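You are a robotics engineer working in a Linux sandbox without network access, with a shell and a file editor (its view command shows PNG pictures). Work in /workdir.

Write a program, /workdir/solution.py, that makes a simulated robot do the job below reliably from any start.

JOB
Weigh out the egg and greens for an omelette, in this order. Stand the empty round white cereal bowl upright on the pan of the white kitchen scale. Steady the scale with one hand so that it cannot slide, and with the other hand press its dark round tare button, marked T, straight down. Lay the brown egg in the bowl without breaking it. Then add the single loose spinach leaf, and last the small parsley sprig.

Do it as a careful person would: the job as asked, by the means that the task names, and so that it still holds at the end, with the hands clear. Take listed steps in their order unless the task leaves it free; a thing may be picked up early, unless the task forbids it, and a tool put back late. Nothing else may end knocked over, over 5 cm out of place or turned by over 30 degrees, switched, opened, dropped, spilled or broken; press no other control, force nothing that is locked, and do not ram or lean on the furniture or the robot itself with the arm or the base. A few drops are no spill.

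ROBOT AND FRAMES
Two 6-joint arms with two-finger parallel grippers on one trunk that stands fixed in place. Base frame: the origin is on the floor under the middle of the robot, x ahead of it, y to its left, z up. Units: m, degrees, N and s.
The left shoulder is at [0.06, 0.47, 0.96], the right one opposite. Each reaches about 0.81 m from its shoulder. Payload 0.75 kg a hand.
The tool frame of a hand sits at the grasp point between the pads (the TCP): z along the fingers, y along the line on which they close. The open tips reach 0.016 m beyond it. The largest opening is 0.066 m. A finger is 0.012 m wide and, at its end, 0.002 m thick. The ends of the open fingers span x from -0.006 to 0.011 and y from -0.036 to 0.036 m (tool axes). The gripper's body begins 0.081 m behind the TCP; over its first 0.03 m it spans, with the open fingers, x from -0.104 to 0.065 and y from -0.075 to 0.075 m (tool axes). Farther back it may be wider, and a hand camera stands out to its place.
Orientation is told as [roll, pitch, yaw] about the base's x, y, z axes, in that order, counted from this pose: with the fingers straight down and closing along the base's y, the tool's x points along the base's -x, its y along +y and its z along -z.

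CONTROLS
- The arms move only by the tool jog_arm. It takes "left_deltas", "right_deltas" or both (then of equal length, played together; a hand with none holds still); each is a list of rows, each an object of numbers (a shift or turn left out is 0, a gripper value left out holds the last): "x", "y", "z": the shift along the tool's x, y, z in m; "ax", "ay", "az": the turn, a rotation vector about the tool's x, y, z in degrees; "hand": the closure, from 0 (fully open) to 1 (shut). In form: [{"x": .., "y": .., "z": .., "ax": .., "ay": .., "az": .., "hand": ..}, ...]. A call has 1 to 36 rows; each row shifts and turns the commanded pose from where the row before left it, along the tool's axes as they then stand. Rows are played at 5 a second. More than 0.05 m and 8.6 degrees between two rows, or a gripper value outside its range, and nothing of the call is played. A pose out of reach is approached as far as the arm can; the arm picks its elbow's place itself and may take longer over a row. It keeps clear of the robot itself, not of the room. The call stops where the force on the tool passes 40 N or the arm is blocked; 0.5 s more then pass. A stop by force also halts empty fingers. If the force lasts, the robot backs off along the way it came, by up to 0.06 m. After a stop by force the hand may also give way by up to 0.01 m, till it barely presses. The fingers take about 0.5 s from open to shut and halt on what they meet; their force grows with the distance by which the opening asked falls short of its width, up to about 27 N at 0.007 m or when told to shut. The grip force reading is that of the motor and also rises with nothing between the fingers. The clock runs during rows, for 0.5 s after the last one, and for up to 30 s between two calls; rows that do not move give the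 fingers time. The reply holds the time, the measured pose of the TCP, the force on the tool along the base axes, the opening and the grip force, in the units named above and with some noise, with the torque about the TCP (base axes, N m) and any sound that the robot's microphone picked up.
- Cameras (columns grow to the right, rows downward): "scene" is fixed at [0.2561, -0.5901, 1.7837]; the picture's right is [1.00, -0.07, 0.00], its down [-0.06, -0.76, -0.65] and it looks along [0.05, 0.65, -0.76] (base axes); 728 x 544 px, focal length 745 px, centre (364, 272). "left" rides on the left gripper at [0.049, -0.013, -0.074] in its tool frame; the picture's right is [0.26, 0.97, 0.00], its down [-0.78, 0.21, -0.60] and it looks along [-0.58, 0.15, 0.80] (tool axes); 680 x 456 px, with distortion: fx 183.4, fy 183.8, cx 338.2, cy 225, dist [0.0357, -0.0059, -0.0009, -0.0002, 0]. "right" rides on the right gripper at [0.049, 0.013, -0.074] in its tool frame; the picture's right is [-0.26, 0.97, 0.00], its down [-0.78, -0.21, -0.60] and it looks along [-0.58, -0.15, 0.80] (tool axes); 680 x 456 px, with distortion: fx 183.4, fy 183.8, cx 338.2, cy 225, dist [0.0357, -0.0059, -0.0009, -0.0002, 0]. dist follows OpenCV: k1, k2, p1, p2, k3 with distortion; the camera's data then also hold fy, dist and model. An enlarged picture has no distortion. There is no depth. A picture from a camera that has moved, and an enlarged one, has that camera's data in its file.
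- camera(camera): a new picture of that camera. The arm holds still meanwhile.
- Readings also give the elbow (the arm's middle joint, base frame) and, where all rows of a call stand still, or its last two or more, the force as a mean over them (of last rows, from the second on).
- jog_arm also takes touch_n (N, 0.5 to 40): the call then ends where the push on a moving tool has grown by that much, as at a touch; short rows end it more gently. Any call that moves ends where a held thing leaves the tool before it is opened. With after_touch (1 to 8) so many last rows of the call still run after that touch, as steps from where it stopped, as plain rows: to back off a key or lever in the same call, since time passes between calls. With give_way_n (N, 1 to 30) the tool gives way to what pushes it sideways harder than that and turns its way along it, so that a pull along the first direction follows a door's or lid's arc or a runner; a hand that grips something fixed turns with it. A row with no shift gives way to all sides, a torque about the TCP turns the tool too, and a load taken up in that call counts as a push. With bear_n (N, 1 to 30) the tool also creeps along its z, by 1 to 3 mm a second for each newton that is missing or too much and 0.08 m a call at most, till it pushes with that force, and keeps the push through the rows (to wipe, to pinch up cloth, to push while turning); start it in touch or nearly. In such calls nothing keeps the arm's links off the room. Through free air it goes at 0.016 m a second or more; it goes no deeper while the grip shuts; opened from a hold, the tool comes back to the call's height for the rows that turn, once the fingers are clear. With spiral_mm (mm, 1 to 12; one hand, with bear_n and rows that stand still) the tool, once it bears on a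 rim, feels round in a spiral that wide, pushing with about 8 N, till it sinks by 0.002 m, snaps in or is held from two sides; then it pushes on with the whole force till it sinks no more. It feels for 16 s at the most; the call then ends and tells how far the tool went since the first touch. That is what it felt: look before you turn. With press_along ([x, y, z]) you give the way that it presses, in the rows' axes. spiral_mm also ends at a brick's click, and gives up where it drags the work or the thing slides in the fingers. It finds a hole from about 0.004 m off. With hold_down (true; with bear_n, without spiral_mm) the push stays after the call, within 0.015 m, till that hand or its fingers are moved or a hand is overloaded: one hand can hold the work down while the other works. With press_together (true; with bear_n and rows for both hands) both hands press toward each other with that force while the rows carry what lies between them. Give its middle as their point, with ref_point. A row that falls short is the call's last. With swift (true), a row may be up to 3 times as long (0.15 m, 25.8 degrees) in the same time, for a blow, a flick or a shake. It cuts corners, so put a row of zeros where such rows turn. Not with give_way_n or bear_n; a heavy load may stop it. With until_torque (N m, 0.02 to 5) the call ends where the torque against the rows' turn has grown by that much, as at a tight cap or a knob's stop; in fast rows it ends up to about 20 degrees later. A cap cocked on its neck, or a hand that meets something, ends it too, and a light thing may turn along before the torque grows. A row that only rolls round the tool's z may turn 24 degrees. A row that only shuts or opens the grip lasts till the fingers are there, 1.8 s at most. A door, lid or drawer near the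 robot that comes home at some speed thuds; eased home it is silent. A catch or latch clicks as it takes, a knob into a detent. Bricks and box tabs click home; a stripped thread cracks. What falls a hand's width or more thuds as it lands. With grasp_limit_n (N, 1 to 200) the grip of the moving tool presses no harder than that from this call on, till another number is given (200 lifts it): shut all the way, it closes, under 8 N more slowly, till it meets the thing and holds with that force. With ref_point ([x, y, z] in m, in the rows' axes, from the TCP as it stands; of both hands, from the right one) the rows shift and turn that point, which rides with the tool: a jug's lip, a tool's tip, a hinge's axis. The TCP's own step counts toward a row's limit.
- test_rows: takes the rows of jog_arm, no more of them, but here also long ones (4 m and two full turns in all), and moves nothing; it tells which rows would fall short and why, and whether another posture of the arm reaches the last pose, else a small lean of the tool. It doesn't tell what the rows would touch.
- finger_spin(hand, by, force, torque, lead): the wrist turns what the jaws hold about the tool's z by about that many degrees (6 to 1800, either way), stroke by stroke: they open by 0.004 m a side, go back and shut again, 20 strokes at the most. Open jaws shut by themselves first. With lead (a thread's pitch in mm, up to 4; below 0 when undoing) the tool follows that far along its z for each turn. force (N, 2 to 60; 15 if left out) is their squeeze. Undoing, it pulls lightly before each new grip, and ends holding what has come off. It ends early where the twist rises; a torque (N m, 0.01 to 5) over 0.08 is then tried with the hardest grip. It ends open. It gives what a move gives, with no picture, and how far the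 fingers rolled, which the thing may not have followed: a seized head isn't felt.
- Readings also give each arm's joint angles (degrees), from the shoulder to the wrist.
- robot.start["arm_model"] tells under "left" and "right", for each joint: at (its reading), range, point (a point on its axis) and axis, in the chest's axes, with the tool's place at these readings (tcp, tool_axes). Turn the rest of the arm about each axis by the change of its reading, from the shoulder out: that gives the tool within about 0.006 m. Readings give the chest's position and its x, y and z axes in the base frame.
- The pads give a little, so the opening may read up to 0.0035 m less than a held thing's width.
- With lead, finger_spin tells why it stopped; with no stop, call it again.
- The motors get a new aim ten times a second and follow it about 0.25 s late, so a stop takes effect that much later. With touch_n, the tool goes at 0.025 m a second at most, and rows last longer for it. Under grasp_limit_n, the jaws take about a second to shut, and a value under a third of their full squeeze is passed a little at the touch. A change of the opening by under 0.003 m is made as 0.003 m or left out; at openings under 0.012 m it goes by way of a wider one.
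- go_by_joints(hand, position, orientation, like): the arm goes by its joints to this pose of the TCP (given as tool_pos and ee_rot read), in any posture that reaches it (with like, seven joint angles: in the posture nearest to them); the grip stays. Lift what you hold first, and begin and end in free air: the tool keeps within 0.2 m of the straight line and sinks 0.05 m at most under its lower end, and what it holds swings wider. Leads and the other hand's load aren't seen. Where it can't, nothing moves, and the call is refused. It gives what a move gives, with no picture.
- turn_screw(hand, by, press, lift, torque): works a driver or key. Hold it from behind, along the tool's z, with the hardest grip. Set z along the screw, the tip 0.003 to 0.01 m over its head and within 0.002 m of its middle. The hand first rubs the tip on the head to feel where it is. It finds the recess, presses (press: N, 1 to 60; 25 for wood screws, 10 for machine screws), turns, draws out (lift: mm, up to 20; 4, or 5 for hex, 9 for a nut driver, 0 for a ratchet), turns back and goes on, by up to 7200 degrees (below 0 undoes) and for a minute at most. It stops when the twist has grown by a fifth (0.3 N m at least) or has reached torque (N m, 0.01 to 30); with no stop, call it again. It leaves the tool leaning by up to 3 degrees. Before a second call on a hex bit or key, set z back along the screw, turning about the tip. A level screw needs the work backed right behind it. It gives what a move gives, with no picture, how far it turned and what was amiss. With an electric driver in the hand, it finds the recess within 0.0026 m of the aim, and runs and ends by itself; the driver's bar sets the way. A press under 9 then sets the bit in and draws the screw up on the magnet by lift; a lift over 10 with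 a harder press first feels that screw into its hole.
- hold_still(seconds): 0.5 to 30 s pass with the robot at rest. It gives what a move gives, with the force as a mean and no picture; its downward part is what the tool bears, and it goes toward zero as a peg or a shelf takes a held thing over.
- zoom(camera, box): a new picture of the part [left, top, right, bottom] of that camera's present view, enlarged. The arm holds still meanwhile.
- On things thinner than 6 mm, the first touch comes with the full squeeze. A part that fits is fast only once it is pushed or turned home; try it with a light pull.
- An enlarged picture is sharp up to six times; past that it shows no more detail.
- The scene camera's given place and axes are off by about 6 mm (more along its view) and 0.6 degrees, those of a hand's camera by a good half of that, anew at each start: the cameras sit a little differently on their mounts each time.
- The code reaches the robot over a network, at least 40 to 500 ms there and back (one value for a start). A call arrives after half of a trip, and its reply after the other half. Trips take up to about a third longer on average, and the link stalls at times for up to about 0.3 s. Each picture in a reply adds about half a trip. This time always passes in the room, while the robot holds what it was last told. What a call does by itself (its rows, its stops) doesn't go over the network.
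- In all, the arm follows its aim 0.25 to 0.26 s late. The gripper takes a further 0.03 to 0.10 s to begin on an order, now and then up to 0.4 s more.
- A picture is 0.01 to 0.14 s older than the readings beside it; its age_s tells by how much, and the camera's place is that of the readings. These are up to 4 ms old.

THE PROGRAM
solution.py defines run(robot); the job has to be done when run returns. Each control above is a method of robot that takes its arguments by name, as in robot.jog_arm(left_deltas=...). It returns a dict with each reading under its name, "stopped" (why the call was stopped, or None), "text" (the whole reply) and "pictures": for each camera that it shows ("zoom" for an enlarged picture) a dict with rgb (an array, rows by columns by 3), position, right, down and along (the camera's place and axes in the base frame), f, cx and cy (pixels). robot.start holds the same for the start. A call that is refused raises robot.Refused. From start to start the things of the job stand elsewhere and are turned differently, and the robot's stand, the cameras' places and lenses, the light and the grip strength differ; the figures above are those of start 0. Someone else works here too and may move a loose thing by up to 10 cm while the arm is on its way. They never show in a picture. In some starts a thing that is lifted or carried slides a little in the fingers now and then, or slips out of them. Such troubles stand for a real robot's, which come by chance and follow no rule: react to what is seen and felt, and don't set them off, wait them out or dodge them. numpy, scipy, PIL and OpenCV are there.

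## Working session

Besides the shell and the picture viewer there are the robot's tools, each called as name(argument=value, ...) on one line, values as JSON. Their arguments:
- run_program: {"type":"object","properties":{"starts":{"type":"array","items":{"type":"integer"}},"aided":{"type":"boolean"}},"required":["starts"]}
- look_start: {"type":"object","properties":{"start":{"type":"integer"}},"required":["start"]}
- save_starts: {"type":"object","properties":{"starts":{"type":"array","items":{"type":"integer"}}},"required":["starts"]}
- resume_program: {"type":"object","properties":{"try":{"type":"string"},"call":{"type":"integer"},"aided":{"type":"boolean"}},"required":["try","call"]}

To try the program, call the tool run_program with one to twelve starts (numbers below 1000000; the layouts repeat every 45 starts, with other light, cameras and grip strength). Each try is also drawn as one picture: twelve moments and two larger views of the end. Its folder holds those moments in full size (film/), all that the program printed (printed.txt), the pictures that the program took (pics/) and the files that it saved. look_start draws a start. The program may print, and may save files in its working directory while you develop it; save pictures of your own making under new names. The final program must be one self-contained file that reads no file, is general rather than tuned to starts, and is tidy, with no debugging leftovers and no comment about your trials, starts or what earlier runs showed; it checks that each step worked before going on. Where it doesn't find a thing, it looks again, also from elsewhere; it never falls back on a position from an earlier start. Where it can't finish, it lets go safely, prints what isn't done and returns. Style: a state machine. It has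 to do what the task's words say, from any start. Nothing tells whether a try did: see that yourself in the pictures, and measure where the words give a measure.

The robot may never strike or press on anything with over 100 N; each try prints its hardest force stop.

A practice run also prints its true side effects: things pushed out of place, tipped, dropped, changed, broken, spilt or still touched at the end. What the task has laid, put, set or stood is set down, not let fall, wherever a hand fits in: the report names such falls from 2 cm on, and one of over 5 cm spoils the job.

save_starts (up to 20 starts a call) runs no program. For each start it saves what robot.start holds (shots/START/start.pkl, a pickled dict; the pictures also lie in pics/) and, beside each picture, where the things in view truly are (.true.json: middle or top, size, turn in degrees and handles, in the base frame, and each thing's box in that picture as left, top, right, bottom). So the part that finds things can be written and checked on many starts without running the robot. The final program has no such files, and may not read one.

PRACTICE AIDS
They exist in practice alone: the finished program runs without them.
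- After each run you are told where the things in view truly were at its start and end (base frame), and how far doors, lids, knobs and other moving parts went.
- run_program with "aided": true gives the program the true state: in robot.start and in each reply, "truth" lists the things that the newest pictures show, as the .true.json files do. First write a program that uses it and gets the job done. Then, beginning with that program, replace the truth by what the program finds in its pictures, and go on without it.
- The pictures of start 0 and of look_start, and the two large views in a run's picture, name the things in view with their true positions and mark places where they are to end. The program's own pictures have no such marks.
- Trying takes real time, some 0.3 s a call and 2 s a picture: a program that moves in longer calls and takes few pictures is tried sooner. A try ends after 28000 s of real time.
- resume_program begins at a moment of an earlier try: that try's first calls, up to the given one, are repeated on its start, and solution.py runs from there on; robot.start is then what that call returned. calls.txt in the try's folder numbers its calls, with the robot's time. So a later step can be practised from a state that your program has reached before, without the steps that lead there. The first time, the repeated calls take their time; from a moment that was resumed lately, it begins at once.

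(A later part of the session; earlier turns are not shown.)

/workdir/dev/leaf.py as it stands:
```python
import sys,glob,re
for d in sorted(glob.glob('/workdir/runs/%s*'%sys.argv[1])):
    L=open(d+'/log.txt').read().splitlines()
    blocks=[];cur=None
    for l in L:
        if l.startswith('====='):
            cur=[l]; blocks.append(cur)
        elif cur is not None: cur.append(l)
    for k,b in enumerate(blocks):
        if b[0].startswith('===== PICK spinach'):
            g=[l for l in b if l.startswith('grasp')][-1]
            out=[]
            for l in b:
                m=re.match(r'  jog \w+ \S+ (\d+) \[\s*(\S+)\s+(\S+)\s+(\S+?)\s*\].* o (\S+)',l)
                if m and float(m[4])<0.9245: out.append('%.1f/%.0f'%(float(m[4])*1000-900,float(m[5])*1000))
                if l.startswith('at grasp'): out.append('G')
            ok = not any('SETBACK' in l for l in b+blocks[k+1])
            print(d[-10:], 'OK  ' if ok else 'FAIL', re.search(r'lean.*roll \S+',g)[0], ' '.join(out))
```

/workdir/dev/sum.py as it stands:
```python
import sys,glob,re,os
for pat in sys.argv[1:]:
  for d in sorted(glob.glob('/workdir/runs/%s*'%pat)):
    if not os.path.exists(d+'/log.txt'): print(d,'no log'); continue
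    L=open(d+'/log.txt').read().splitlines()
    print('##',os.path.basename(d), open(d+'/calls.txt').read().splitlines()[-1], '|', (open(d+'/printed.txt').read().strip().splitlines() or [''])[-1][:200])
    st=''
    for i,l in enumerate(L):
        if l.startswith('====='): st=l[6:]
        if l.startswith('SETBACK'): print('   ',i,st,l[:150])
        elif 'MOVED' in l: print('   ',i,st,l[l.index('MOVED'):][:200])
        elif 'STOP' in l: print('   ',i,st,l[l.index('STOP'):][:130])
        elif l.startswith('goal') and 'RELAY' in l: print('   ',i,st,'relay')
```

run_program(starts=[0,2,12,13,15,16,17,18,19,20,21,22], aided=true)

```text
start 0: the program ran to its end; ended at 298 s after 187 calls; force stops 0; side effects: none; picture: runs/020_start0/film.png
truly, at the start (base frame, m): cereal bowl middle [0.43, 0.3, 0.934], turned -90.0 degrees; kitchen scale pan top [0.463, 0.106, 0.918], turned 87.0 degrees; kitchen scale middle [0.481, 0.105, 0.909], turned 87.0 degrees; kitchen scale tare button middle [0.57, 0.155, 0.919], slid to -0.0 (shut 0.0, open 0.002); egg middle [0.459, -0.195, 0.919], turned 72.0 degrees; spinach leaf middle [0.332, -0.091, 0.904], turned -164.0 degrees; parsley sprig middle [0.28, 0.333, 0.921], turned 66.0 degrees; top right island drawer middle [0.477, 0.12, 0.779], slid to 0.0 (shut 0.0, open 0.475)
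truly, at the end (base frame, m): cereal bowl middle [0.473, 0.102, 0.952], turned -110.0 degrees; kitchen scale pan top [0.463, 0.106, 0.918], turned 87.0 degrees; kitchen scale middle [0.481, 0.105, 0.909], turned 87.0 degrees; kitchen scale tare button middle [0.57, 0.155, 0.919], slid to -0.0 (shut 0.0, open 0.002); egg middle [0.459, 0.109, 0.945], turned 54.0 degrees; spinach leaf middle [0.487, 0.087, 0.944], turned -112.0 degrees; parsley sprig middle [0.496, 0.117, 0.976], turned 101.0 degrees; square dinner plate middle [0.659, 0.553, 0.914], turned -83.0 degrees; china garlic spoon middle [0.585, 0.745, 0.916], turned -59.0 degrees
truly, parts that move: kitchen scale tare button slides from 0 (shut) to 2 (open) mm: -0 at the start, -0 to 2 on the way, -0 at the end; top right island drawer slides from 0 (shut) to 475 (open) mm: 0 at the start, 0 to 0 on the way, 0 at the end; dial turns from 0 (shut) to 355 (open) degrees: 0 at the start, 0 to 0 on the way, 0 at the end; second right island drawer slides from 0 (shut) to 475 (open) mm: 0 at the start, 0 to 0 on the way, 0 at the end
All done.

start 2: the program ran to its end; ended at 244 s after 158 calls; force stops 0; side effects: none; picture: runs/020_start2/film.png
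truly, at the start (base frame, m): cereal bowl middle [0.42, 0.281, 0.934], turned -94.0 degrees; kitchen scale pan top [0.468, -0.01, 0.918], turned -90.0 degrees; kitchen scale middle [0.45, -0.01, 0.909], turned -90.0 degrees; kitchen scale tare button middle [0.364, -0.065, 0.919], slid to -0.0 (shut 0.0, open 0.002); egg middle [0.392, -0.115, 0.919], turned -98.0 degrees; spinach leaf middle [0.257, -0.265, 0.904], turned 69.0 degrees; parsley sprig middle [0.272, 0.047, 0.921], turned -100.0 degrees
truly, at the end (base frame, m): cereal bowl middle [0.47, -0.025, 0.952], turned -120.0 degrees; kitchen scale pan top [0.468, -0.009, 0.918], turned -91.0 degrees; kitchen scale middle [0.45, -0.009, 0.909], turned -91.0 degrees; kitchen scale tare button middle [0.363, -0.063, 0.919], slid to -0.0 (shut 0.0, open 0.002); egg middle [0.487, -0.019, 0.945], turned -52.0 degrees; spinach leaf middle [0.45, -0.024, 0.942], turned 93.0 degrees; parsley sprig middle [0.475, -0.05, 0.969], turned -40.0 degrees; china garlic spoon middle [0.585, 0.645, 0.916], turned -59.0 degrees; square dinner plate middle [0.659, 0.453, 0.914], turned -83.0 degrees; china salt spoon middle [0.635, 0.669, 0.916], turned -57.0 degrees
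truly, parts that move: kitchen scale tare button slides from 0 (shut) to 2 (open) mm: -0 at the start, -0 to 1.9 on the way, -0 at the end; top right island drawer slides from 0 (shut) to 475 (open) mm: 0 at the start, 0 to 0 on the way, 0 at the end; second right island drawer slides from 0 (shut) to 475 (open) mm: 0 at the start, 0 to 0 on the way, 0 at the end; dial turns from 0 (shut) to 355 (open) degrees: 0 at the start, 0 to 0 on the way, 0 at the end
All done.

start 12: the program ran to its end; ended at 522 s after 314 calls; force stops 0; side effects: none; picture: runs/020_start12/film.png
truly, at the start (base frame, m): cereal bowl middle [0.426, 0.329, 0.934], turned 23.0 degrees; kitchen scale pan top [0.564, 0.067, 0.918], turned -91.0 degrees; kitchen scale middle [0.546, 0.067, 0.909], turned -91.0 degrees; kitchen scale tare button middle [0.459, 0.013, 0.919], slid to -0.0 (shut 0.0, open 0.002); egg middle [0.504, -0.144, 0.919], turned -146.0 degrees; spinach leaf middle [0.361, -0.159, 0.904], turned 55.0 degrees; parsley sprig middle [0.37, 0.102, 0.921], turned -112.0 degrees
truly, at the end (base frame, m): cereal bowl middle [0.562, 0.083, 0.952], turned 7.0 degrees; kitchen scale pan top [0.564, 0.067, 0.918], turned -91.0 degrees; kitchen scale middle [0.546, 0.067, 0.909], turned -91.0 degrees; egg middle [0.559, 0.082, 0.945], turned -146.0 degrees; spinach leaf middle [0.384, -0.094, 0.904], turned 99.0 degrees; parsley sprig middle [0.37, 0.102, 0.921], turned -112.0 degrees
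truly, parts that move: kitchen scale tare button slides from 0 (shut) to 2 (open) mm: -0 at the start, -0 to 1.9 on the way, -0 at the end; top right island drawer slides from 0 (shut) to 475 (open) mm: 0 at the start, 0 to 0 on the way, 0 at the end; dial turns from 0 (shut) to 355 (open) degrees: 0 at the start, 0 to 0 on the way, 0 at the end; second right island drawer slides from 0 (shut) to 475 (open) mm: 0 at the start, 0 to 0 on the way, 0 at the end
While adding the spinach leaf: the left arm was stopped in row 4 (left hand): the held thing left the tool.
While adding the spinach leaf: the left arm was stopped in row 1 (left hand): the held thing left the tool.
While adding the spinach leaf: the left arm was stopped in row 3 (left hand): the held thing left the tool.
While adding the spinach leaf: the left arm was stopped in row 5 (left hand): the held thing left the tool.
While adding the spinach leaf: the left arm was stopped in row 4 (left hand): the held thing left the tool.
While adding the spinach leaf: the left arm was stopped in row 1 (left hand): the held thing left the tool.
While adding the spinach leaf: the left arm was stopped in row 1 (left hand): the held thing left the tool.
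Not done: adding the spinach leaf; adding the parsley sprig.

start 13: the program ran to its end; ended at 268 s after 170 calls; force stops 0; side effects: none; picture: runs/020_start13/film.png
truly, at the start (base frame, m): cereal bowl middle [0.45, 0.202, 0.934], turned -7.0 degrees; kitchen scale pan top [0.471, -0.048, 0.918], turned 180.0 degrees; kitchen scale middle [0.471, -0.03, 0.909], turned 180.0 degrees; kitchen scale tare button middle [0.416, 0.056, 0.919], slid to -0.0 (shut 0.0, open 0.002); egg middle [0.299, -0.203, 0.919], turned -22.0 degrees; spinach leaf middle [0.318, -0.077, 0.904], turned -102.0 degrees; parsley sprig middle [0.296, 0.261, 0.921], turned 171.0 degrees; top right island drawer middle [0.477, 0.07, 0.779], slid to 0.0 (shut 0.0, open 0.475)
truly, at the end (base frame, m): cereal bowl middle [0.475, -0.055, 0.952], turned -21.0 degrees; kitchen scale pan top [0.471, -0.048, 0.918], turned -180.0 degrees; kitchen scale middle [0.471, -0.03, 0.909], turned -180.0 degrees; kitchen scale tare button middle [0.416, 0.056, 0.919], slid to -0.0 (shut 0.0, open 0.002); egg middle [0.485, -0.055, 0.945], turned -47.0 degrees; spinach leaf middle [0.455, -0.046, 0.944], turned -110.0 degrees; parsley sprig middle [0.461, -0.038, 0.973], turned -168.0 degrees; square dinner plate middle [0.659, 0.503, 0.914], turned -83.0 degrees
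truly, parts that move: kitchen scale tare button slides from 0 (shut) to 2 (open) mm: -0 at the start, -0 to 2 on the way, -0 at the end; top right island drawer slides from 0 (shut) to 475 (open) mm: 0 at the start, 0 to 0 on the way, 0 at the end; dial turns from 0 (shut) to 355 (open) degrees: 0 at the start, 0 to 0 on the way, 0 at the end; second right island drawer slides from 0 (shut) to 475 (open) mm: 0 at the start, 0 to 0 on the way, 0 at the end; third right island drawer slides from 0 (shut) to 475 (open) mm: 0 at the start, 0 to 0 on the way, 0 at the end
All done.

start 15: the program ran to its end; ended at 608 s after 413 calls; force stops 0; side effects: none; picture: runs/020_start15/film.png
truly, at the start (base frame, m): cereal bowl middle [0.481, 0.144, 0.934], turned -73.0 degrees; kitchen scale pan top [0.535, -0.078, 0.918], turned -103.0 degrees; kitchen scale middle [0.517, -0.074, 0.909], turned -103.0 degrees; kitchen scale tare button middle [0.421, -0.108, 0.919], slid to -0.0 (shut 0.0, open 0.002); egg middle [0.511, -0.246, 0.919], turned 112.0 degrees; spinach leaf middle [0.313, -0.157, 0.904], turned 14.0 degrees; parsley sprig middle [0.327, 0.107, 0.921], turned -117.0 degrees
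truly, at the end (base frame, m): cereal bowl middle [0.547, -0.086, 0.952], turned -86.0 degrees; kitchen scale middle [0.517, -0.074, 0.909], turned -103.0 degrees; kitchen scale tare button middle [0.421, -0.108, 0.919], slid to -0.0 (shut 0.0, open 0.002); egg middle [0.551, -0.083, 0.945], turned 133.0 degrees; spinach leaf middle [0.555, -0.118, 0.941], turned 24.0 degrees; parsley sprig middle [0.572, -0.1, 0.974], turned -138.0 degrees; china garlic spoon middle [0.635, 0.645, 0.916], turned -59.0 degrees
truly, parts that move: kitchen scale tare button slides from 0 (shut) to 2 (open) mm: -0 at the start, -0 to 2 on the way, -0 at the end; top right island drawer slides from 0 (shut) to 475 (open) mm: 0 at the start, 0 to 0 on the way, 0 at the end; second right island drawer slides from 0 (shut) to 475 (open) mm: 0 at the start, 0 to 0 on the way, 0 at the end; dial turns from 0 (shut) to 355 (open) degrees: 0 at the start, 0 to 0 on the way, 0 at the end; third right island drawer slides from 0 (shut) to 475 (open) mm: 0 at the start, 0 to 0 on the way, 0 at the end
While taring the scale: the scale has been moved.
While taring the scale: the button did not click.
While taring the scale: the button did not click.
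While taring the scale: the button did not click.
While taring the scale: the button did not click.
While taring the scale: the button did not click.
While taring the scale: the button did not click.
All done.

start 16: the program ran to its end; ended at 412 s after 212 calls; force stops 0; side effects: none; picture: runs/020_start16/film.png
truly, at the start (base frame, m): cereal bowl middle [0.478, 0.307, 0.934], turned 89.0 degrees; kitchen scale pan top [0.502, 0.057, 0.918], turned 162.0 degrees; kitchen scale middle [0.508, 0.074, 0.909], turned 162.0 degrees; kitchen scale tare button middle [0.482, 0.173, 0.919], slid to -0.0 (shut 0.0, open 0.002); egg middle [0.542, -0.167, 0.919], turned 112.0 degrees; spinach leaf middle [0.331, -0.203, 0.904], turned -81.0 degrees; parsley sprig middle [0.318, 0.173, 0.921], turned 75.0 degrees
truly, at the end (base frame, m): cereal bowl middle [0.511, 0.056, 0.952], turned 58.0 degrees; kitchen scale pan top [0.503, 0.057, 0.918], turned 162.0 degrees; kitchen scale middle [0.508, 0.074, 0.909], turned 162.0 degrees; kitchen scale tare button middle [0.482, 0.173, 0.919], slid to -0.0 (shut 0.0, open 0.002); egg middle [0.497, 0.042, 0.945], turned -138.0 degrees; spinach leaf middle [0.497, 0.08, 0.937], turned 12.0 degrees; parsley sprig middle [0.526, 0.051, 0.964], turned -100.0 degrees
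truly, parts that move: kitchen scale tare button slides from 0 (shut) to 2 (open) mm: -0 at the start, -0 to 2 on the way, -0 at the end; top right island drawer slides from 0 (shut) to 475 (open) mm: 0 at the start, 0 to 0 on the way, 0 at the end; dial turns from 0 (shut) to 355 (open) degrees: 0 at the start, 0 to 0 on the way, 0 at the end; second right island drawer slides from 0 (shut) to 475 (open) mm: 0 at the start, 0 to 0 on the way, 0 at the end
While adding the parsley sprig: the left arm was stopped in row 3 (left hand): the held thing left the tool.
While adding the parsley sprig: the left arm was stopped in row 1 (left hand): the held thing left the tool.
All done.

start 17: the program ran to its end; ended at 265 s after 147 calls; force stops 0; side effects: none; picture: runs/020_start17/film.png
truly, at the start (base frame, m): cereal bowl middle [0.48, 0.25, 0.934], turned -90.0 degrees; kitchen scale pan top [0.406, 0.059, 0.918], turned -82.0 degrees; kitchen scale middle [0.388, 0.057, 0.909], turned -82.0 degrees; kitchen scale tare button middle [0.31, -0.009, 0.919], slid to -0.0 (shut 0.0, open 0.002); egg middle [0.524, -0.13, 0.919], turned 79.0 degrees; spinach leaf middle [0.419, -0.101, 0.904], turned -65.0 degrees; parsley sprig middle [0.313, 0.259, 0.921], turned 63.0 degrees
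truly, at the end (base frame, m): cereal bowl middle [0.414, 0.048, 0.952], turned -114.0 degrees; kitchen scale pan top [0.406, 0.059, 0.918], turned -82.0 degrees; kitchen scale middle [0.388, 0.057, 0.909], turned -82.0 degrees; kitchen scale tare button middle [0.31, -0.009, 0.919], slid to -0.0 (shut 0.0, open 0.002); egg middle [0.426, 0.069, 0.947], turned 157.0 degrees; spinach leaf middle [0.417, 0.032, 0.945], turned -142.0 degrees; parsley sprig middle [0.401, 0.042, 0.962], turned 75.0 degrees
truly, parts that move: kitchen scale tare button slides from 0 (shut) to 2 (open) mm: -0 at the start, -0 to 0.8 on the way, -0 at the end; top right island drawer slides from 0 (shut) to 475 (open) mm: 0 at the start, 0 to 0 on the way, 0 at the end; second right island drawer slides from 0 (shut) to 475 (open) mm: 0 at the start, 0 to 0 on the way, 0 at the end; dial turns from 0 (shut) to 355 (open) degrees: 0 at the start, 0 to 0 on the way, 0 at the end
All done.

start 18: the program ran to its end; ended at 341 s after 215 calls; force stops 0; side effects: none; picture: runs/020_start18/film.png
truly, at the start (base frame, m): cereal bowl middle [0.403, 0.34, 0.934], turned -25.0 degrees; kitchen scale pan top [0.503, 0.065, 0.918], turned -165.0 degrees; kitchen scale middle [0.498, 0.082, 0.909], turned -165.0 degrees; kitchen scale tare button middle [0.423, 0.151, 0.919], slid to -0.0 (shut 0.0, open 0.002); egg middle [0.371, -0.271, 0.919], turned 2.0 degrees; spinach leaf middle [0.29, -0.185, 0.904], turned -166.0 degrees; parsley sprig middle [0.27, 0.052, 0.921], turned -175.0 degrees
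truly, at the end (base frame, m): cereal bowl middle [0.512, 0.055, 0.952], turned -53.0 degrees; kitchen scale pan top [0.503, 0.065, 0.918], turned -165.0 degrees; kitchen scale middle [0.498, 0.082, 0.909], turned -165.0 degrees; kitchen scale tare button middle [0.423, 0.151, 0.919], slid to -0.0 (shut 0.0, open 0.002); egg middle [0.513, 0.048, 0.945], turned 44.0 degrees; spinach leaf middle [0.528, 0.071, 0.946], turned 158.0 degrees; parsley sprig middle [0.473, 0.045, 0.975], turned -136.0 degrees; china garlic spoon middle [0.585, 0.645, 0.916], turned -59.0 degrees; square dinner plate middle [0.659, 0.453, 0.914], turned -83.0 degrees; china salt spoon middle [0.635, 0.669, 0.916], turned -57.0 degrees
truly, parts that move: kitchen scale tare button slides from 0 (shut) to 2 (open) mm: -0 at the start, -0 to 2 on the way, -0 at the end; top right island drawer slides from 0 (shut) to 475 (open) mm: 0 at the start, 0 to 0 on the way, 0 at the end; dial turns from 0 (shut) to 355 (open) degrees: 0 at the start, 0 to 0 on the way, 0 at the end; second right island drawer slides from 0 (shut) to 475 (open) mm: 0 at the start, 0 to 0 on the way, 0 at the end; third right island drawer slides from 0 (shut) to 475 (open) mm: 0 at the start, 0 to 0 on the way, 0 at the end
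All done.

start 19: the program ran to its end; ended at 292 s after 155 calls; force stops 0; side effects: none; picture: runs/020_start19/film.png
truly, at the start (base frame, m): cereal bowl middle [0.366, 0.208, 0.934], turned -148.0 degrees; kitchen scale pan top [0.468, -0.11, 0.918], turned -90.0 degrees; kitchen scale middle [0.45, -0.11, 0.909], turned -90.0 degrees; kitchen scale tare button middle [0.364, -0.165, 0.919], slid to -0.0 (shut 0.0, open 0.002); egg middle [0.405, -0.225, 0.919], turned -142.0 degrees; spinach leaf middle [0.272, -0.188, 0.904], turned -36.0 degrees; parsley sprig middle [0.265, -0.03, 0.921], turned 84.0 degrees; top right island drawer middle [0.477, -0.08, 0.779], slid to 0.0 (shut 0.0, open 0.475)
truly, at the end (base frame, m): cereal bowl middle [0.465, -0.105, 0.952], turned -162.0 degrees; kitchen scale pan top [0.468, -0.11, 0.918], turned -90.0 degrees; kitchen scale middle [0.45, -0.11, 0.909], turned -90.0 degrees; kitchen scale tare button middle [0.364, -0.165, 0.919], slid to -0.0 (shut 0.0, open 0.002); egg middle [0.458, -0.12, 0.946], turned -172.0 degrees; spinach leaf middle [0.447, -0.087, 0.948], turned 167.0 degrees; parsley sprig middle [0.491, -0.095, 0.965], turned -19.0 degrees; china garlic spoon middle [0.585, 0.545, 0.916], turned -59.0 degrees; china salt spoon middle [0.636, 0.569, 0.916], turned -57.0 degrees; mushroom slice middle [0.659, 0.636, 0.955], turned -180.0 degrees; mushroom slice middle [0.667, 0.634, 0.962], turned -27.0 degrees; square dinner plate middle [0.659, 0.352, 0.914], turned -83.0 degrees; mushroom slice middle [0.658, 0.669, 0.953], turned -144.0 degrees
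truly, parts that move: kitchen scale tare button slides from 0 (shut) to 2 (open) mm: -0 at the start, -0 to 2 on the way, -0 at the end; top right island drawer slides from 0 (shut) to 475 (open) mm: 0 at the start, 0 to 0 on the way, 0 at the end; dial turns from 0 (shut) to 355 (open) degrees: 0 at the start, 0 to 0 on the way, 0 at the end; second right island drawer slides from 0 (shut) to 475 (open) mm: 0 at the start, 0 to 0 on the way, 0 at the end
All done.

start 20: the program ran to its end; ended at 296 s after 150 calls; force stops 0; side effects: none; picture: runs/020_start20/film.png
truly, at the start (base frame, m): cereal bowl middle [0.43, 0.1, 0.934], turned -90.0 degrees; kitchen scale pan top [0.474, -0.132, 0.918], turned 94.0 degrees; kitchen scale middle [0.492, -0.131, 0.909], turned 94.0 degrees; kitchen scale tare button middle [0.574, -0.07, 0.919], slid to -0.0 (shut 0.0, open 0.002); egg middle [0.385, -0.334, 0.919], turned 11.0 degrees; spinach leaf middle [0.257, -0.294, 0.904], turned 120.0 degrees; parsley sprig middle [0.279, 0.009, 0.921], turned 166.0 degrees; top right island drawer middle [0.477, -0.08, 0.779], slid to 0.0 (shut 0.0, open 0.475)
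truly, at the end (base frame, m): cereal bowl middle [0.461, -0.14, 0.952], turned -106.0 degrees; kitchen scale middle [0.492, -0.131, 0.909], turned 94.0 degrees; kitchen scale tare button middle [0.574, -0.07, 0.919], slid to -0.0 (shut 0.0, open 0.002); egg middle [0.463, -0.142, 0.945], turned -42.0 degrees; spinach leaf middle [0.445, -0.162, 0.958], turned 41.0 degrees; parsley sprig middle [0.469, -0.158, 0.981], turned 30.0 degrees; china garlic spoon middle [0.585, 0.545, 0.916], turned -59.0 degrees; china salt spoon middle [0.635, 0.569, 0.916], turned -57.0 degrees; mushroom slice middle [0.659, 0.636, 0.955], turned -180.0 degrees; mushroom slice middle [0.667, 0.634, 0.962], turned -27.0 degrees; square dinner plate middle [0.659, 0.353, 0.914], turned -83.0 degrees; mushroom slice middle [0.658, 0.669, 0.953], turned -144.0 degrees
truly, parts that move: kitchen scale tare button slides from 0 (shut) to 2 (open) mm: -0 at the start, -0 to 0.9 on the way, -0 at the end; top right island drawer slides from 0 (shut) to 475 (open) mm: 0 at the start, 0 to 0 on the way, 0 at the end; dial turns from 0 (shut) to 355 (open) degrees: 0 at the start, 0 to 0 on the way, 0 at the end; second right island drawer slides from 0 (shut) to 475 (open) mm: 0 at the start, 0 to 0 on the way, 0 at the end; third right island drawer slides from 0 (shut) to 475 (open) mm: 0 at the start, 0 to 0 on the way, 0 at the end
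All done.

start 21: the program ran to its end; ended at 238 s after 155 calls; force stops 0; side effects: none; picture: runs/020_start21/film.png
truly, at the start (base frame, m): cereal bowl middle [0.417, 0.177, 0.934], turned -91.0 degrees; kitchen scale pan top [0.468, -0.01, 0.918], turned -90.0 degrees; kitchen scale middle [0.45, -0.01, 0.909], turned -90.0 degrees; kitchen scale tare button middle [0.364, -0.065, 0.919], slid to -0.0 (shut 0.0, open 0.002); egg middle [0.464, -0.194, 0.919], turned 75.0 degrees; spinach leaf middle [0.373, -0.231, 0.904], turned -57.0 degrees; parsley sprig middle [0.277, 0.156, 0.921], turned 84.0 degrees; top right island drawer middle [0.477, 0.02, 0.779], slid to 0.0 (shut 0.0, open 0.475)
truly, at the end (base frame, m): cereal bowl middle [0.463, -0.013, 0.952], turned -99.0 degrees; kitchen scale middle [0.45, -0.01, 0.909], turned -90.0 degrees; kitchen scale tare button middle [0.364, -0.065, 0.919], slid to -0.0 (shut 0.0, open 0.002); egg middle [0.467, 0.006, 0.945], turned 122.0 degrees; spinach leaf middle [0.451, -0.022, 0.945], turned 177.0 degrees; parsley sprig middle [0.468, -0.028, 0.961], turned 64.0 degrees; square dinner plate middle [0.659, 0.453, 0.914], turned -83.0 degrees; china salt spoon middle [0.635, 0.669, 0.916], turned -57.0 degrees
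truly, parts that move: kitchen scale tare button slides from 0 (shut) to 2 (open) mm: -0 at the start, -0 to 2 on the way, -0 at the end; top right island drawer slides from 0 (shut) to 475 (open) mm: 0 at the start, 0 to 0 on the way, 0 at the end; second right island drawer slides from 0 (shut) to 475 (open) mm: 0 at the start, 0 to 0 on the way, 0 at the end; dial turns from 0 (shut) to 355 (open) degrees: 0 at the start, 0 to 0 on the way, 0 at the end
All done.

start 22: the program ran to its end; ended at 257 s after 153 calls; force stops 0; side effects: none; picture: runs/020_start22/film.png
truly, at the start (base frame, m): cereal bowl middle [0.399, 0.29, 0.934], turned 19.0 degrees; kitchen scale pan top [0.512, -0.042, 0.918], turned -83.0 degrees; kitchen scale middle [0.494, -0.044, 0.909], turned -83.0 degrees; kitchen scale tare button middle [0.415, -0.109, 0.919], slid to -0.0 (shut 0.0, open 0.002); egg middle [0.42, -0.207, 0.919], turned -132.0 degrees; spinach leaf middle [0.298, -0.116, 0.904], turned 63.0 degrees; parsley sprig middle [0.284, 0.008, 0.921], turned -4.0 degrees; top right island drawer middle [0.477, -0.03, 0.779], slid to 0.0 (shut 0.0, open 0.475)
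truly, at the end (base frame, m): cereal bowl middle [0.51, -0.055, 0.952], turned 1.0 degrees; kitchen scale pan top [0.512, -0.042, 0.918], turned -83.0 degrees; kitchen scale middle [0.494, -0.044, 0.909], turned -83.0 degrees; kitchen scale tare button middle [0.415, -0.109, 0.919], slid to -0.0 (shut 0.0, open 0.002); egg middle [0.51, -0.038, 0.945], turned -91.0 degrees; spinach leaf middle [0.51, -0.071, 0.942], turned 16.0 degrees; parsley sprig middle [0.499, -0.073, 0.965], turned -71.0 degrees; china garlic spoon middle [0.585, 0.595, 0.916], turned -59.0 degrees; square dinner plate middle [0.659, 0.403, 0.914], turned -83.0 degrees; china salt spoon middle [0.635, 0.619, 0.916], turned -57.0 degrees
truly, parts that move: kitchen scale tare button slides from 0 (shut) to 2 (open) mm: -0 at the start, -0 to 2 on the way, -0 at the end; top right island drawer slides from 0 (shut) to 475 (open) mm: 0 at the start, 0 to 0 on the way, 0 at the end; dial turns from 0 (shut) to 355 (open) degrees: 0 at the start, 0 to 0 on the way, 0 at the end; second right island drawer slides from 0 (shut) to 475 (open) mm: 0 at the start, 0 to 0 on the way, 0 at the end; third right island drawer slides from 0 (shut) to 475 (open) mm: 0 at the start, 0 to 0 on the way, 0 at the end
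All done.
```

```bash
cd /workdir && python3 dev/sum.py 020 | grep -v "STOP" | cut -c1-170; for s in 17 20 15; do echo $s; grep -n "^scale\|^tare\|^steady\|^button\|^pressed\|^text" runs/020_start$s/log.txt | sed 's/np.float..//g; s/array//g' | cut -c1-230; done
```

```text
## 020_start0 187 298.4 s jog_arm | All done.
    195 PLACE egg relay
    382 PLACE parsley sprig MOVED spinach leaf [0.488, 0.102, 0.956]->[0.487, 0.087, 0.946]
    384 PLACE parsley sprig MOVED cereal bowl [0.466, 0.104, 0.952]->[0.472, 0.103, 0.952]
    386 PLACE parsley sprig MOVED egg [0.462, 0.105, 0.945]->[0.459, 0.109, 0.945]
## 020_start12 314 521.9 s jog_arm | Not done: adding the spinach leaf; adding the parsley sprig.
    183 PLACE egg relay
    308 PLACE spinach leaf relay
    362 PICK spinach leaf SETBACK the left arm was stopped in row 4 (left hand): the held thing left the tool
    413 PICK spinach leaf SETBACK the left arm was stopped in row 1 (left hand): the held thing left the tool
    416 RECOVER spinach leaf SETBACK the left arm was stopped in row 3 (left hand): the held thing left the tool
    457 PICK spinach leaf SETBACK the left arm was stopped in row 5 (left hand): the held thing left the tool
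    506 PICK spinach leaf SETBACK the left arm was stopped in row 4 (left hand): the held thing left the tool
    553 PICK spinach leaf SETBACK the left arm was stopped in row 1 (left hand): the held thing left the tool
    595 PICK spinach leaf SETBACK the left arm was stopped in row 1 (left hand): the held thing left the tool
## 020_start13 170 268.2 s jog_arm | All done.
    291 PLACE parsley sprig relay
    353 PLACE parsley sprig MOVED cereal bowl [0.479, -0.055, 0.952]->[0.475, -0.055, 0.952] MOVED spinach leaf [0.461, -0.046, 0.946]->[0.455, -0.046, 0.944]
## 020_start15 413 607.7 s zoom | All done.
    164 TARE cereal bowl SETBACK the scale has been moved
    231 TARE cereal bowl SETBACK the button did not click
    290 TARE cereal bowl SETBACK the button did not click
    349 TARE cereal bowl SETBACK the button did not click
    405 TARE cereal bowl SETBACK the button did not click
    464 TARE cereal bowl SETBACK the button did not click
    520 TARE cereal bowl SETBACK the button did not click
    759 PLACE parsley sprig MOVED cereal bowl [0.538, -0.09, 0.953]->[0.544, -0.087, 0.955] MOVED egg [0.545, -0.085, 0.945]->[0.549, -0.084, 0.947] MOVED spinach leaf [0
    763 PLACE parsley sprig MOVED cereal bowl [0.544, -0.087, 0.955]->[0.547, -0.086, 0.952] MOVED spinach leaf [0.529, -0.107, 0.962]->[0.554, -0.118, 0.941]
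## 020_start16 212 411.7 s jog_arm | All done.
    55 PICK cereal bowl MOVED cereal bowl [0.456, 0.346, 0.934]->[0.446, 0.366, 0.934]
    189 PLACE egg relay
    305 PLACE spinach leaf relay
    380 PLACE spinach leaf MOVED spinach leaf [0.509, 0.078, 0.946]->[0.508, 0.073, 0.935]
    428 PLACE parsley sprig SETBACK the left arm was stopped in row 3 (left hand): the held thing left the tool
    430 RECOVER parsley sprig MOVED cereal bowl [0.505, 0.052, 0.953]->[0.511, 0.056, 0.952] MOVED egg [0.504, 0.043, 0.945]->[0.508, 0.045, 0.945] MOVED spinach leaf [0.
    431 RECOVER parsley sprig SETBACK the left arm was stopped in row 1 (left hand): the held thing left the tool
    434 RECOVER parsley sprig MOVED egg [0.508, 0.045, 0.945]->[0.497, 0.042, 0.945]
## 020_start17 147 264.9 s jog_arm | All done.
    300 PLACE parsley sprig MOVED egg [0.416, 0.054, 0.946]->[0.419, 0.057, 0.945]
    302 PLACE parsley sprig MOVED spinach leaf [0.405, 0.029, 0.952]->[0.41, 0.028, 0.948]
    304 PLACE parsley sprig MOVED egg [0.419, 0.057, 0.945]->[0.422, 0.063, 0.946]
    305 PLACE parsley sprig MOVED spinach leaf [0.41, 0.028, 0.948]->[0.413, 0.029, 0.945]
    308 PLACE parsley sprig MOVED cereal bowl [0.408, 0.045, 0.954]->[0.414, 0.048, 0.952] MOVED egg [0.422, 0.063, 0.946]->[0.426, 0.068, 0.947] MOVED spinach leaf [0.41
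## 020_start18 215 340.8 s jog_arm | All done.
    186 PLACE egg relay
    305 PLACE spinach leaf relay
    430 PLACE parsley sprig MOVED cereal bowl [0.508, 0.055, 0.955]->[0.512, 0.055, 0.952] MOVED egg [0.509, 0.051, 0.946]->[0.513, 0.048, 0.945]
## 020_start19 155 291.4 s jog_arm | All done.
    311 PLACE parsley sprig MOVED cereal bowl [0.467, -0.107, 0.952]->[0.464, -0.103, 0.955] MOVED egg [0.467, -0.111, 0.945]->[0.466, -0.108, 0.948]
    313 PLACE parsley sprig MOVED spinach leaf [0.455, -0.087, 0.947]->[0.452, -0.084, 0.948]
    315 PLACE parsley sprig MOVED cereal bowl [0.464, -0.103, 0.955]->[0.465, -0.099, 0.957] MOVED egg [0.466, -0.108, 0.948]->[0.469, -0.107, 0.951]
    317 PLACE parsley sprig MOVED cereal bowl [0.465, -0.099, 0.957]->[0.465, -0.105, 0.952] MOVED egg [0.469, -0.107, 0.951]->[0.458, -0.12, 0.946] MOVED spinach leaf [0
## 020_start2 158 244.0 s zoom | All done.
## 020_start20 150 296.2 s jog_arm | All done.
    300 PLACE parsley sprig MOVED spinach leaf [0.445, -0.158, 0.957]->[0.443, -0.162, 0.96]
    305 PLACE parsley sprig MOVED cereal bowl [0.458, -0.142, 0.954]->[0.461, -0.14, 0.952]
## 020_start21 155 238.2 s zoom | All done.
    308 PLACE parsley sprig MOVED egg [0.471, -0.003, 0.945]->[0.467, 0.001, 0.945] MOVED spinach leaf [0.45, -0.026, 0.956]->[0.446, -0.024, 0.956]
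    310 PLACE parsley sprig MOVED egg [0.467, 0.001, 0.945]->[0.468, 0.005, 0.945]
    311 PLACE parsley sprig MOVED spinach leaf [0.446, -0.024, 0.956]->[0.446, -0.021, 0.952]
    314 PLACE parsley sprig MOVED spinach leaf [0.446, -0.021, 0.952]->[0.45, -0.022, 0.946]
## 020_start22 153 256.6 s jog_arm | All done.
    194 PLACE egg MOVED cereal bowl [0.508, -0.051, 0.954]->[0.51, -0.055, 0.952]
    305 PLACE parsley sprig MOVED spinach leaf [0.519, -0.067, 0.946]->[0.509, -0.07, 0.942]
17
2:scale (Scale(xy=([0.3864, 0.0555]), angle=(3.2859189407859133)), (0.8112765))
38:scale (Scale(xy=([0.3863, 0.0555]), angle=(3.2858604862178025)), (0.8248279))
73:scale (Scale(xy=([0.387 , 0.0553]), angle=(3.2832957154314975)), (0.8472167))
78:scale (Scale(xy=([0.387 , 0.0556]), angle=(3.2841307777891386)), (0.7467086))
95:scale (Scale(xy=([0.3858, 0.0554]), angle=(3.2849790809750603)), (0.35928243))
99:tare right cost 2.5 lean 8 L 0.525 roll -62 at [ 0.3052 -0.0081  0.9373] open 0.000  left cost 2.0 lean 40 L 0.348 roll 143 at [0.2988 0.118  0.934 ] open 0.000 1
103:scale (Scale(xy=([0.3871, 0.0555]), angle=(3.283777257339976)), (0.6144671))
113:steady [-0.3778 -0.2515 -1.2299]
117:button [-1.7023 -0.5191]
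128:pressed True 0.0029 [1.3819 2.4861 0.2583]
138:text 0.9670 0.0285
146:scale None
198:scale (Scale(xy=([0.3854, 0.0556]), angle=(3.2840677989518934)), (0.41836202))
208:scale None
260:scale None
271:scale None
316:scale (Scale(xy=([0.3853, 0.0556]), angle=(3.2849122598409553)), (0.3925631))
20
2:scale (Scale(xy=([ 0.4936, -0.1241]), angle=(0.06156966937780664)), (0.9489559))
38:scale (Scale(xy=([ 0.4938, -0.1242]), angle=(0.06338655756466133)), (0.96361))
77:scale (Scale(xy=([ 0.4943, -0.1242]), angle=(0.06270549487575865)), (0.99608165))
82:scale (Scale(xy=([ 0.4943, -0.1242]), angle=(0.06263242488505154)), (0.8837608))
101:scale (Scale(xy=([ 0.4931, -0.1247]), angle=(0.06055981176403486)), (0.32058257))
105:tare left cost 16.1 lean 56 L 0.580 roll -53 at [ 0.5728 -0.052   0.9316] open 0.000  right cost 1.2 lean 24 L 0.569 roll -74 at [ 0.5697 -0.1863  0.9361] open 0.000 1
109:scale (Scale(xy=([ 0.4943, -0.1242]), angle=(0.06256651927332905)), (0.6254592))
121:steady [1.4203 2.078  2.2036]
125:button [0.9554 4.3941]
137:pressed True 0.0087 [ 2.1038  2.3963 -1.1764]
147:text 0.9884 0.0295
153:scale None
201:scale None
209:scale None
260:scale None
269:scale None
313:scale None
319:scale None
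15
2:scale (Scale(xy=([ 0.5134, -0.0765]), angle=(2.910917826742244)), (0.9177544))
38:scale (Scale(xy=([ 0.5133, -0.0764]), angle=(2.9111069943830703)), (0.92751014))
75:scale (Scale(xy=([ 0.5137, -0.0764]), angle=(2.9111986723997036)), (0.9582346))
80:scale (Scale(xy=([ 0.5138, -0.0765]), angle=(2.9103519860060882)), (0.7960997))
127:scale (Scale(xy=([ 0.514 , -0.0765]), angle=(2.910842639430305)), (0.5903136))
132:scale None
134:scale None
152:scale None
156:tare right cost 4.2 lean 4 L 0.527 roll -47 at [ 0.4162 -0.1058  0.9373] open 0.000  left cost 4.1 lean 56 L 0.468 roll 34 at [0.4451 0.0173 0.9319] open 0.000 0
162:scale None
164:scale (Scale(xy=([ 0.5111, -0.0635]), angle=(2.9159867367010714)), (0.43675268))
180:scale None
184:tare right cost 4.5 lean 4 L 0.534 roll -47 at [ 0.414  -0.0934  0.9373] open 0.000  left cost 4.4 lean 56 L 0.471 roll 34 at [0.4607 0.0298 0.9319] open 0.000 1
190:scale None
192:scale (Scale(xy=([ 0.5124, -0.0631]), angle=(2.9177951150607973)), (0.44680333))
203:steady [-3.2638  1.8517 -3.9535]
207:button None
225:pressed False 0.0235 [-0.8847 -1.2754 -2.6713]
240:tare right cost 6.2 lean 4 L 0.534 roll -47 at [ 0.414  -0.0934  0.9373] open 0.000  left cost 6.1 lean 56 L 0.457 roll 37 at [0.4423 0.0299 0.9319] open 0.000 0
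244:scale None
246:scale (Scale(xy=([ 0.5111, -0.0626]), angle=(2.908647039831137)), (0.43050498))
259:steady [ 2.1864 -3.5173 -3.965 ]
263:button None
284:pressed False 0.0273 [-0.271  -0.4693 -2.6797]
299:tare right cost 6.5 lean 4 L 0.534 roll -47 at [ 0.414  -0.0934  0.9373] open 0.000  left cost 6.4 lean 56 L 0.471 roll 34 at [0.4607 0.0298 0.9319] open 0.000 1
303:scale None
305:scale (Scale(xy=([ 0.5124, -0.0628]), angle=(2.9175958332539857)), (0.42377716))
317:steady [-0.2637 -1.7413 -3.8677]
321:button None
343:pressed False 0.0284 [ 0.2021  2.261  -2.7759]
358:tare right cost 8.2 lean 4 L 0.534 roll -47 at [ 0.414  -0.0934  0.9373] open 0.000  left cost 8.1 lean 56 L 0.457 roll 37 at [0.4423 0.0299 0.9319] open 0.000 0
362:scale None
364:scale (Scale(xy=([ 0.5117, -0.0633]), angle=(2.9112112176825966)), (0.42442557))
374:steady [-1.0085  1.2563 -4.048 ]
378:button None
399:pressed False 0.0263 [-1.8496  0.6724 -2.4164]
414:tare right cost 8.5 lean 4 L 0.534 roll -47 at [ 0.414  -0.0934  0.9373] open 0.000  left cost 8.4 lean 56 L 0.471 roll 34 at [0.4607 0.0298 0.9319] open 0.000 1
418:scale None
420:scale (Scale(xy=([ 0.5125, -0.0617]), angle=(2.918053702773335)), (0.4225329))
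432:steady [ 0.5576 -2.0753 -4.0301]
436:button None
458:pressed False 0.0282 [ 1.2021  1.9362 -2.6883]
473:tare right cost 10.2 lean 4 L 0.534 roll -47 at [ 0.414  -0.0934  0.9373] open 0.000  left cost 10.1 lean 56 L 0.457 roll 37 at [0.4423 0.0299 0.9319] open 0.000 0
477:scale None
479:scale (Scale(xy=([ 0.5117, -0.063 ]), angle=(2.9162371302849794)), (0.43346658))
491:steady [-0.3498 -2.3719 -4.1298]
495:button None
514:pressed False 0.0243 [-1.8545  1.0228 -2.4515]
529:tare right cost 10.5 lean 4 L 0.534 roll -47 at [ 0.414  -0.0934  0.9373] open 0.000  left cost 10.4 lean 56 L 0.471 roll 34 at [0.4607 0.0298 0.9319] open 0.000 1
533:scale None
535:scale (Scale(xy=([ 0.5122, -0.0626]), angle=(2.9175346848390724)), (0.43172422))
547:steady [ 5.2748 -1.0963 -3.7779]
551:button None
563:pressed True 0.0060 [-0.6918 -2.4334 -1.9405]
575:text 0.5245 None
581:text 0.9316 0.0290
589:scale (Scale(xy=([ 0.4464, -0.2404]), angle=(1.1717485780931745)), (0.09865688))
637:scale None
645:scale (Scale(xy=([ 0.5119, -0.0774]), angle=(2.9104950514727674)), (0.24404761))
698:scale None
704:scale (Scale(xy=([ 0.5139, -0.076 ]), angle=(2.9101291784333405)), (0.75))
710:scale None
719:scale None
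773:scale None
779:scale None
785:scale None
```

```bash
cd /workdir && python3 dev/leaf.py 020 | cut -c1-200; grep -n "^grasp\|^goal\|^food\|^calibrate\|^mount" runs/020_start12/log.txt | sed 's/np.float..//g; s/array//g' | cut -c1-150 | sed -n 1,70p
```

```text
020_start0 OK   lean 38 L 0.563 roll -76 23.9/66 21.1/66 20.9/65 G 21.0/66 20.8/41 20.8/40 20.9/40 21.4/40 22.8/40
20_start12 OK   lean 0 L 0.461 roll -6 23.1/64 18.8/64 15.7/64 15.7/64 15.6/64 G 15.6/64 15.5/41 15.6/40 15.7/40 15.7/40 15.6/40 15.7/40 15.7/40 15.9/40 17.7/40
20_start12 FAIL lean 23 L 0.560 roll 9 22.3/63 19.0/63 17.2/63 17.2/63 G 17.2/63 17.5/38 17.6/38 17.6/38 17.8/36 18.9/36
20_start12 FAIL lean 23 L 0.563 roll 17 21.9/62 18.4/62 18.3/62 18.3/62 18.1/62 G 18.2/62 17.8/40 18.0/39 17.8/39 17.8/39 17.8/39 18.0/39 18.0/39 17.9/39 18.2/39 18.8/39
20_start12 FAIL lean 23 L 0.572 roll 21 19.5/62 17.4/62 17.4/62 G 17.6/62 17.8/38 18.9/36 18.9/36
20_start12 FAIL lean 30 L 0.548 roll 28 23.7/60 20.8/60 17.7/60 17.6/60 G 17.7/60 17.8/39 17.8/39 17.6/40 17.7/39 18.1/39 18.5/37 19.4/37 21.4/26
20_start12 FAIL lean 30 L 0.549 roll 31 22.0/62 18.6/62 18.5/62 G 18.5/62 18.6/32 18.8/32 18.9/32 19.3/30 21.1/16
20_start12 FAIL lean 30 L 0.559 roll 22 19.9/63 19.1/63 18.8/63 18.8/63 G 18.8/63 18.2/37 18.2/37 18.3/37 18.6/37 21.4/23
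20_start13 OK   lean 0 L 0.485 roll -12 23.7/63 18.3/63 16.6/63 16.5/63 16.5/63 G 16.6/63 16.7/40 16.9/40 16.9/40 17.0/40 17.0/40
20_start15 OK   lean 0 L 0.428 roll 40 21.1/63 16.5/63 15.4/63 15.3/63 15.3/62 G 15.3/62 15.5/40 15.5/40 15.7/40 15.8/40 16.0/40
20_start16 OK   lean 0 L 0.426 roll -47 22.5/64 17.7/64 17.0/64 16.9/63 G 17.1/64 17.0/40 17.0/40 17.1/40 17.1/40 17.3/40 17.3/40 18.9/40
20_start16 OK   lean 15 L 0.527 roll 4 24.1/63 21.0/63 19.1/63 19.1/63 19.0/63 G 19.0/63 19.2/42 19.2/40 19.2/40 19.2/40 19.2/40 19.3/40 19.4/40 19.4/40 19.7/40
20_start17 OK   lean 0 L 0.534 roll -65 24.4/63 20.7/63 18.3/63 17.2/63 17.2/63 G 17.2/63 17.0/40 17.1/39 17.4/39 17.5/39 17.7/39 17.8/39
20_start18 OK   lean 0 L 0.399 roll 41 23.6/64 19.4/64 16.1/64 14.7/64 14.5/64 G 14.5/64 14.8/39 14.8/39 14.8/39 14.8/39 14.9/39 15.0/39 17.9/39
20_start18 OK   lean 8 L 0.560 roll -15 18.5/63 18.4/63 G 18.4/63 18.3/41 18.3/38 18.5/39 18.3/39 18.3/39 18.3/39 19.0/39
20_start19 OK   lean 0 L 0.386 roll -81 24.4/62 20.2/62 16.7/62 16.6/62 16.6/61 G 16.6/62 16.6/40 16.6/40 16.7/40 16.7/40 16.7/40 18.1/40
020_start2 OK   lean 0 L 0.327 roll -21 24.4/60 20.4/60 17.2/60 14.6/60 14.6/60 14.7/60 G 14.4/60 14.3/41 14.2/41 14.3/39 14.3/39 14.2/39 15.1/39 17.2/39
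20_start20 OK   lean 0 L 0.311 roll -80 22.9/62 19.9/62 17.3/62 17.3/61 G 17.3/61 17.1/40 17.1/40 17.2/40 17.6/40 19.8/40
20_start21 OK   lean 0 L 0.429 roll -85 23.7/63 21.4/63 16.4/63 16.3/62 16.4/62 16.5/62 G 16.6/62 16.3/39 16.3/39 16.3/39 16.4/39 16.6/39 17.4/39
20_start22 OK   lean 0 L 0.463 roll -11 21.2/63 16.3/63 16.2/63 16.0/63 G 16.0/63 15.9/40 15.9/40 16.0/40 16.0/40 16.1/40 16.2/40 18.5/40
4:food egg (([ 0.506 , -0.1485]), 118, (0.054), (0.042), True, 0.9)
5:food spinach leaf (([ 0.3653, -0.1605]), 47, (0.062), (0.039), True, 0.9)
6:food parsley sprig (([0.3823, 0.1243]), 147, (0.072), (0.032), True, 0.9)
8:mount right [-0.0017 -0.0003  0.0035]
15:calibrate right 1.8217 [ 1.2 -0.8  1.2 -3.  -2.6  0.5] [-4.9718 -0.938 ]
20:calibrate right 2.9748 [ 1.  -0.5  1.1 -3.  -3.1  0.4] [-7.9691 -1.3607]
21:mount left [-0.0022 -0.0023 -0.0015]
28:calibrate left 0.6442 [-0.6 -0.3  0.9  1.5 -1.5 -0.4] [-3.6323  1.5839]
33:calibrate left 1.6355 [-0.7 -0.3  0.8  1.6 -1.4 -0.5] [-2.1195  1.517 ]
40:food egg (([ 0.5059, -0.1485]), 118, (0.054), (0.042), True, 0.9)
41:food spinach leaf (([ 0.3653, -0.1604]), 47, (0.062), (0.039), True, 0.9)
42:food parsley sprig (([0.3822, 0.1243]), 148, (0.072), (0.032), True, 0.9)
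50:grasp left cost 2.2 lean 16 L 0.327 roll 90 at [0.362  0.3506 0.953 ] open 0.042 [0.4275 0.328  0.9   ]
55:grasp left cost 0.0 lean 16 L 0.323 roll 90 at [0.3575 0.3518 0.953 ] open 0.042 [0.423 0.329 0.9  ]
74:goal left cost 2.2 lean 22 L 0.522 roll 90 at [0.4981 0.1238 0.971 ] open 0.042 [0.5542 0.083  0.918 ]
160:food egg (([ 0.5048, -0.1487]), 133, (0.054), (0.042), True, 0.9)
162:grasp right cost 16.4 lean 8 L 0.546 roll 70 at [ 0.5061 -0.1512  0.924 ] open 0.066 0.045783132021220765
166:food egg (([ 0.5052, -0.1493]), 130, (0.056), (0.042), True, 0.9)
167:grasp right cost 0.4 lean 8 L 0.546 roll 74 at [ 0.5064 -0.1517  0.924 ] open 0.064 0.04236629197648577
184:goal right cost 14.1 lean 8 L 0.541 roll 91 at [ 0.3962 -0.0425  0.924 ] open 0.064 RELAY
211:food egg (([ 0.3961, -0.0382]), 136, (0.054), (0.042), True, 0.9)
213:grasp left cost 8.1 lean 23 L 0.560 roll -28 at [ 0.3963 -0.0391  0.9247] open 0.066 0.04618662023879524
219:food egg (([ 0.3949, -0.037 ]), 135, (0.057), (0.042), True, 0.9)
220:grasp left cost 0.7 lean 23 L 0.558 roll -27 at [ 0.3952 -0.0379  0.9247] open 0.065 0.04255706843810292
239:goal left cost 6.9 lean 24 L 0.581 roll 0 at [0.5614 0.0801 0.9516] open 0.051 36
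265:food egg (([0.5609, 0.0775]), 132, (0.058), (0.042), True, (0.926))
274:food spinach leaf (([ 0.3629, -0.1604]), 52, (0.052), (0.041), True, 0.9)
276:grasp right cost 20.1 lean 0 L 0.463 roll -7 at [ 0.3642 -0.1582  0.918 ] open 0.062 0.040021225349593056
280:food spinach leaf (([ 0.3614, -0.1618]), 51, (0.05), (0.04), True, 0.9)
281:grasp right cost 0.0 lean 0 L 0.461 roll -6 at [ 0.3627 -0.1597  0.918 ] open 0.062 0.039688399247873346
309:goal right cost 20.2 lean 0 L 0.557 roll -61 at [ 0.3938 -0.0528  0.918 ] open 0.062 RELAY
333:food spinach leaf (([ 0.3959, -0.0553]), 118, (0.053), (0.041), True, 0.9)
335:grasp left cost 13.2 lean 23 L 0.563 roll 7 at [ 0.3939 -0.0534  0.919 ] open 0.063 0.040575181006396274
341:food spinach leaf (([ 0.3933, -0.0523]), 116, (0.059), (0.04), True, 0.9)
342:grasp left cost 0.6 lean 23 L 0.560 roll 9 at [ 0.3916 -0.0501  0.919 ] open 0.061 0.0394722349545778
378:food spinach leaf (([ 0.3944, -0.061 ]), 110, (0.053), (0.041), True, 0.9)
380:grasp left cost 12.8 lean 23 L 0.567 roll 15 at [ 0.3922 -0.059   0.9204] open 0.063 0.04050323249647296
386:food spinach leaf (([ 0.3919, -0.0578]), 109, (0.058), (0.041), True, 0.9)
387:grasp left cost 0.7 lean 23 L 0.563 roll 17 at [ 0.3899 -0.0556  0.9204] open 0.062 0.03966556845610478
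429:food spinach leaf (([ 0.3932, -0.0694]), 106, (0.053), (0.041), True, 0.9)
431:grasp left cost 14.5 lean 30 L 0.550 roll 24 at [ 0.3913 -0.0654  0.9191] open 0.062 0.040311955420792814
437:food spinach leaf (([ 0.3905, -0.0657]), 105, (0.059), (0.04), True, 0.9)
438:grasp left cost 1.1 lean 23 L 0.572 roll 21 at [ 0.3892 -0.0633  0.919 ] open 0.062 0.0397420478676715
474:food spinach leaf (([ 0.3903, -0.0718]), 104, (0.052), (0.041), True, 0.9)
476:grasp left cost 14.4 lean 30 L 0.551 roll 26 at [ 0.3885 -0.0678  0.9191] open 0.062 0.04043399591998778
482:food spinach leaf (([ 0.3875, -0.0681]), 103, (0.059), (0.04), True, 0.9)
483:grasp left cost 1.1 lean 30 L 0.548 roll 28 at [ 0.3859 -0.064   0.9191] open 0.062 0.03951629644751453
525:food spinach leaf (([ 0.3856, -0.077 ]), 99, (0.053), (0.041), True, 0.9)
527:grasp left cost 14.2 lean 30 L 0.554 roll 32 at [ 0.3836 -0.0729  0.9204] open 0.062 0.040253779468944054
533:food spinach leaf (([ 0.3826, -0.0736]), 100, (0.06), (0.04), True, 0.9)
534:grasp left cost 1.1 lean 30 L 0.549 roll 31 at [ 0.3808 -0.0696  0.9204] open 0.061 0.0394835253117506
566:food spinach leaf (([ 0.3827, -0.0896]), 107, (0.053), (0.041), True, 0.9)
568:grasp left cost 14.3 lean 30 L 0.563 roll 21 at [ 0.3813 -0.0855  0.9204] open 0.062 0.04022873268502203
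574:food spinach leaf (([ 0.3797, -0.0864]), 106, (0.06), (0.04), True, 0.9)
575:grasp left cost 1.1 lean 30 L 0.559 roll 22 at [ 0.3785 -0.0823  0.9204] open 0.062 0.03963258446463934
```

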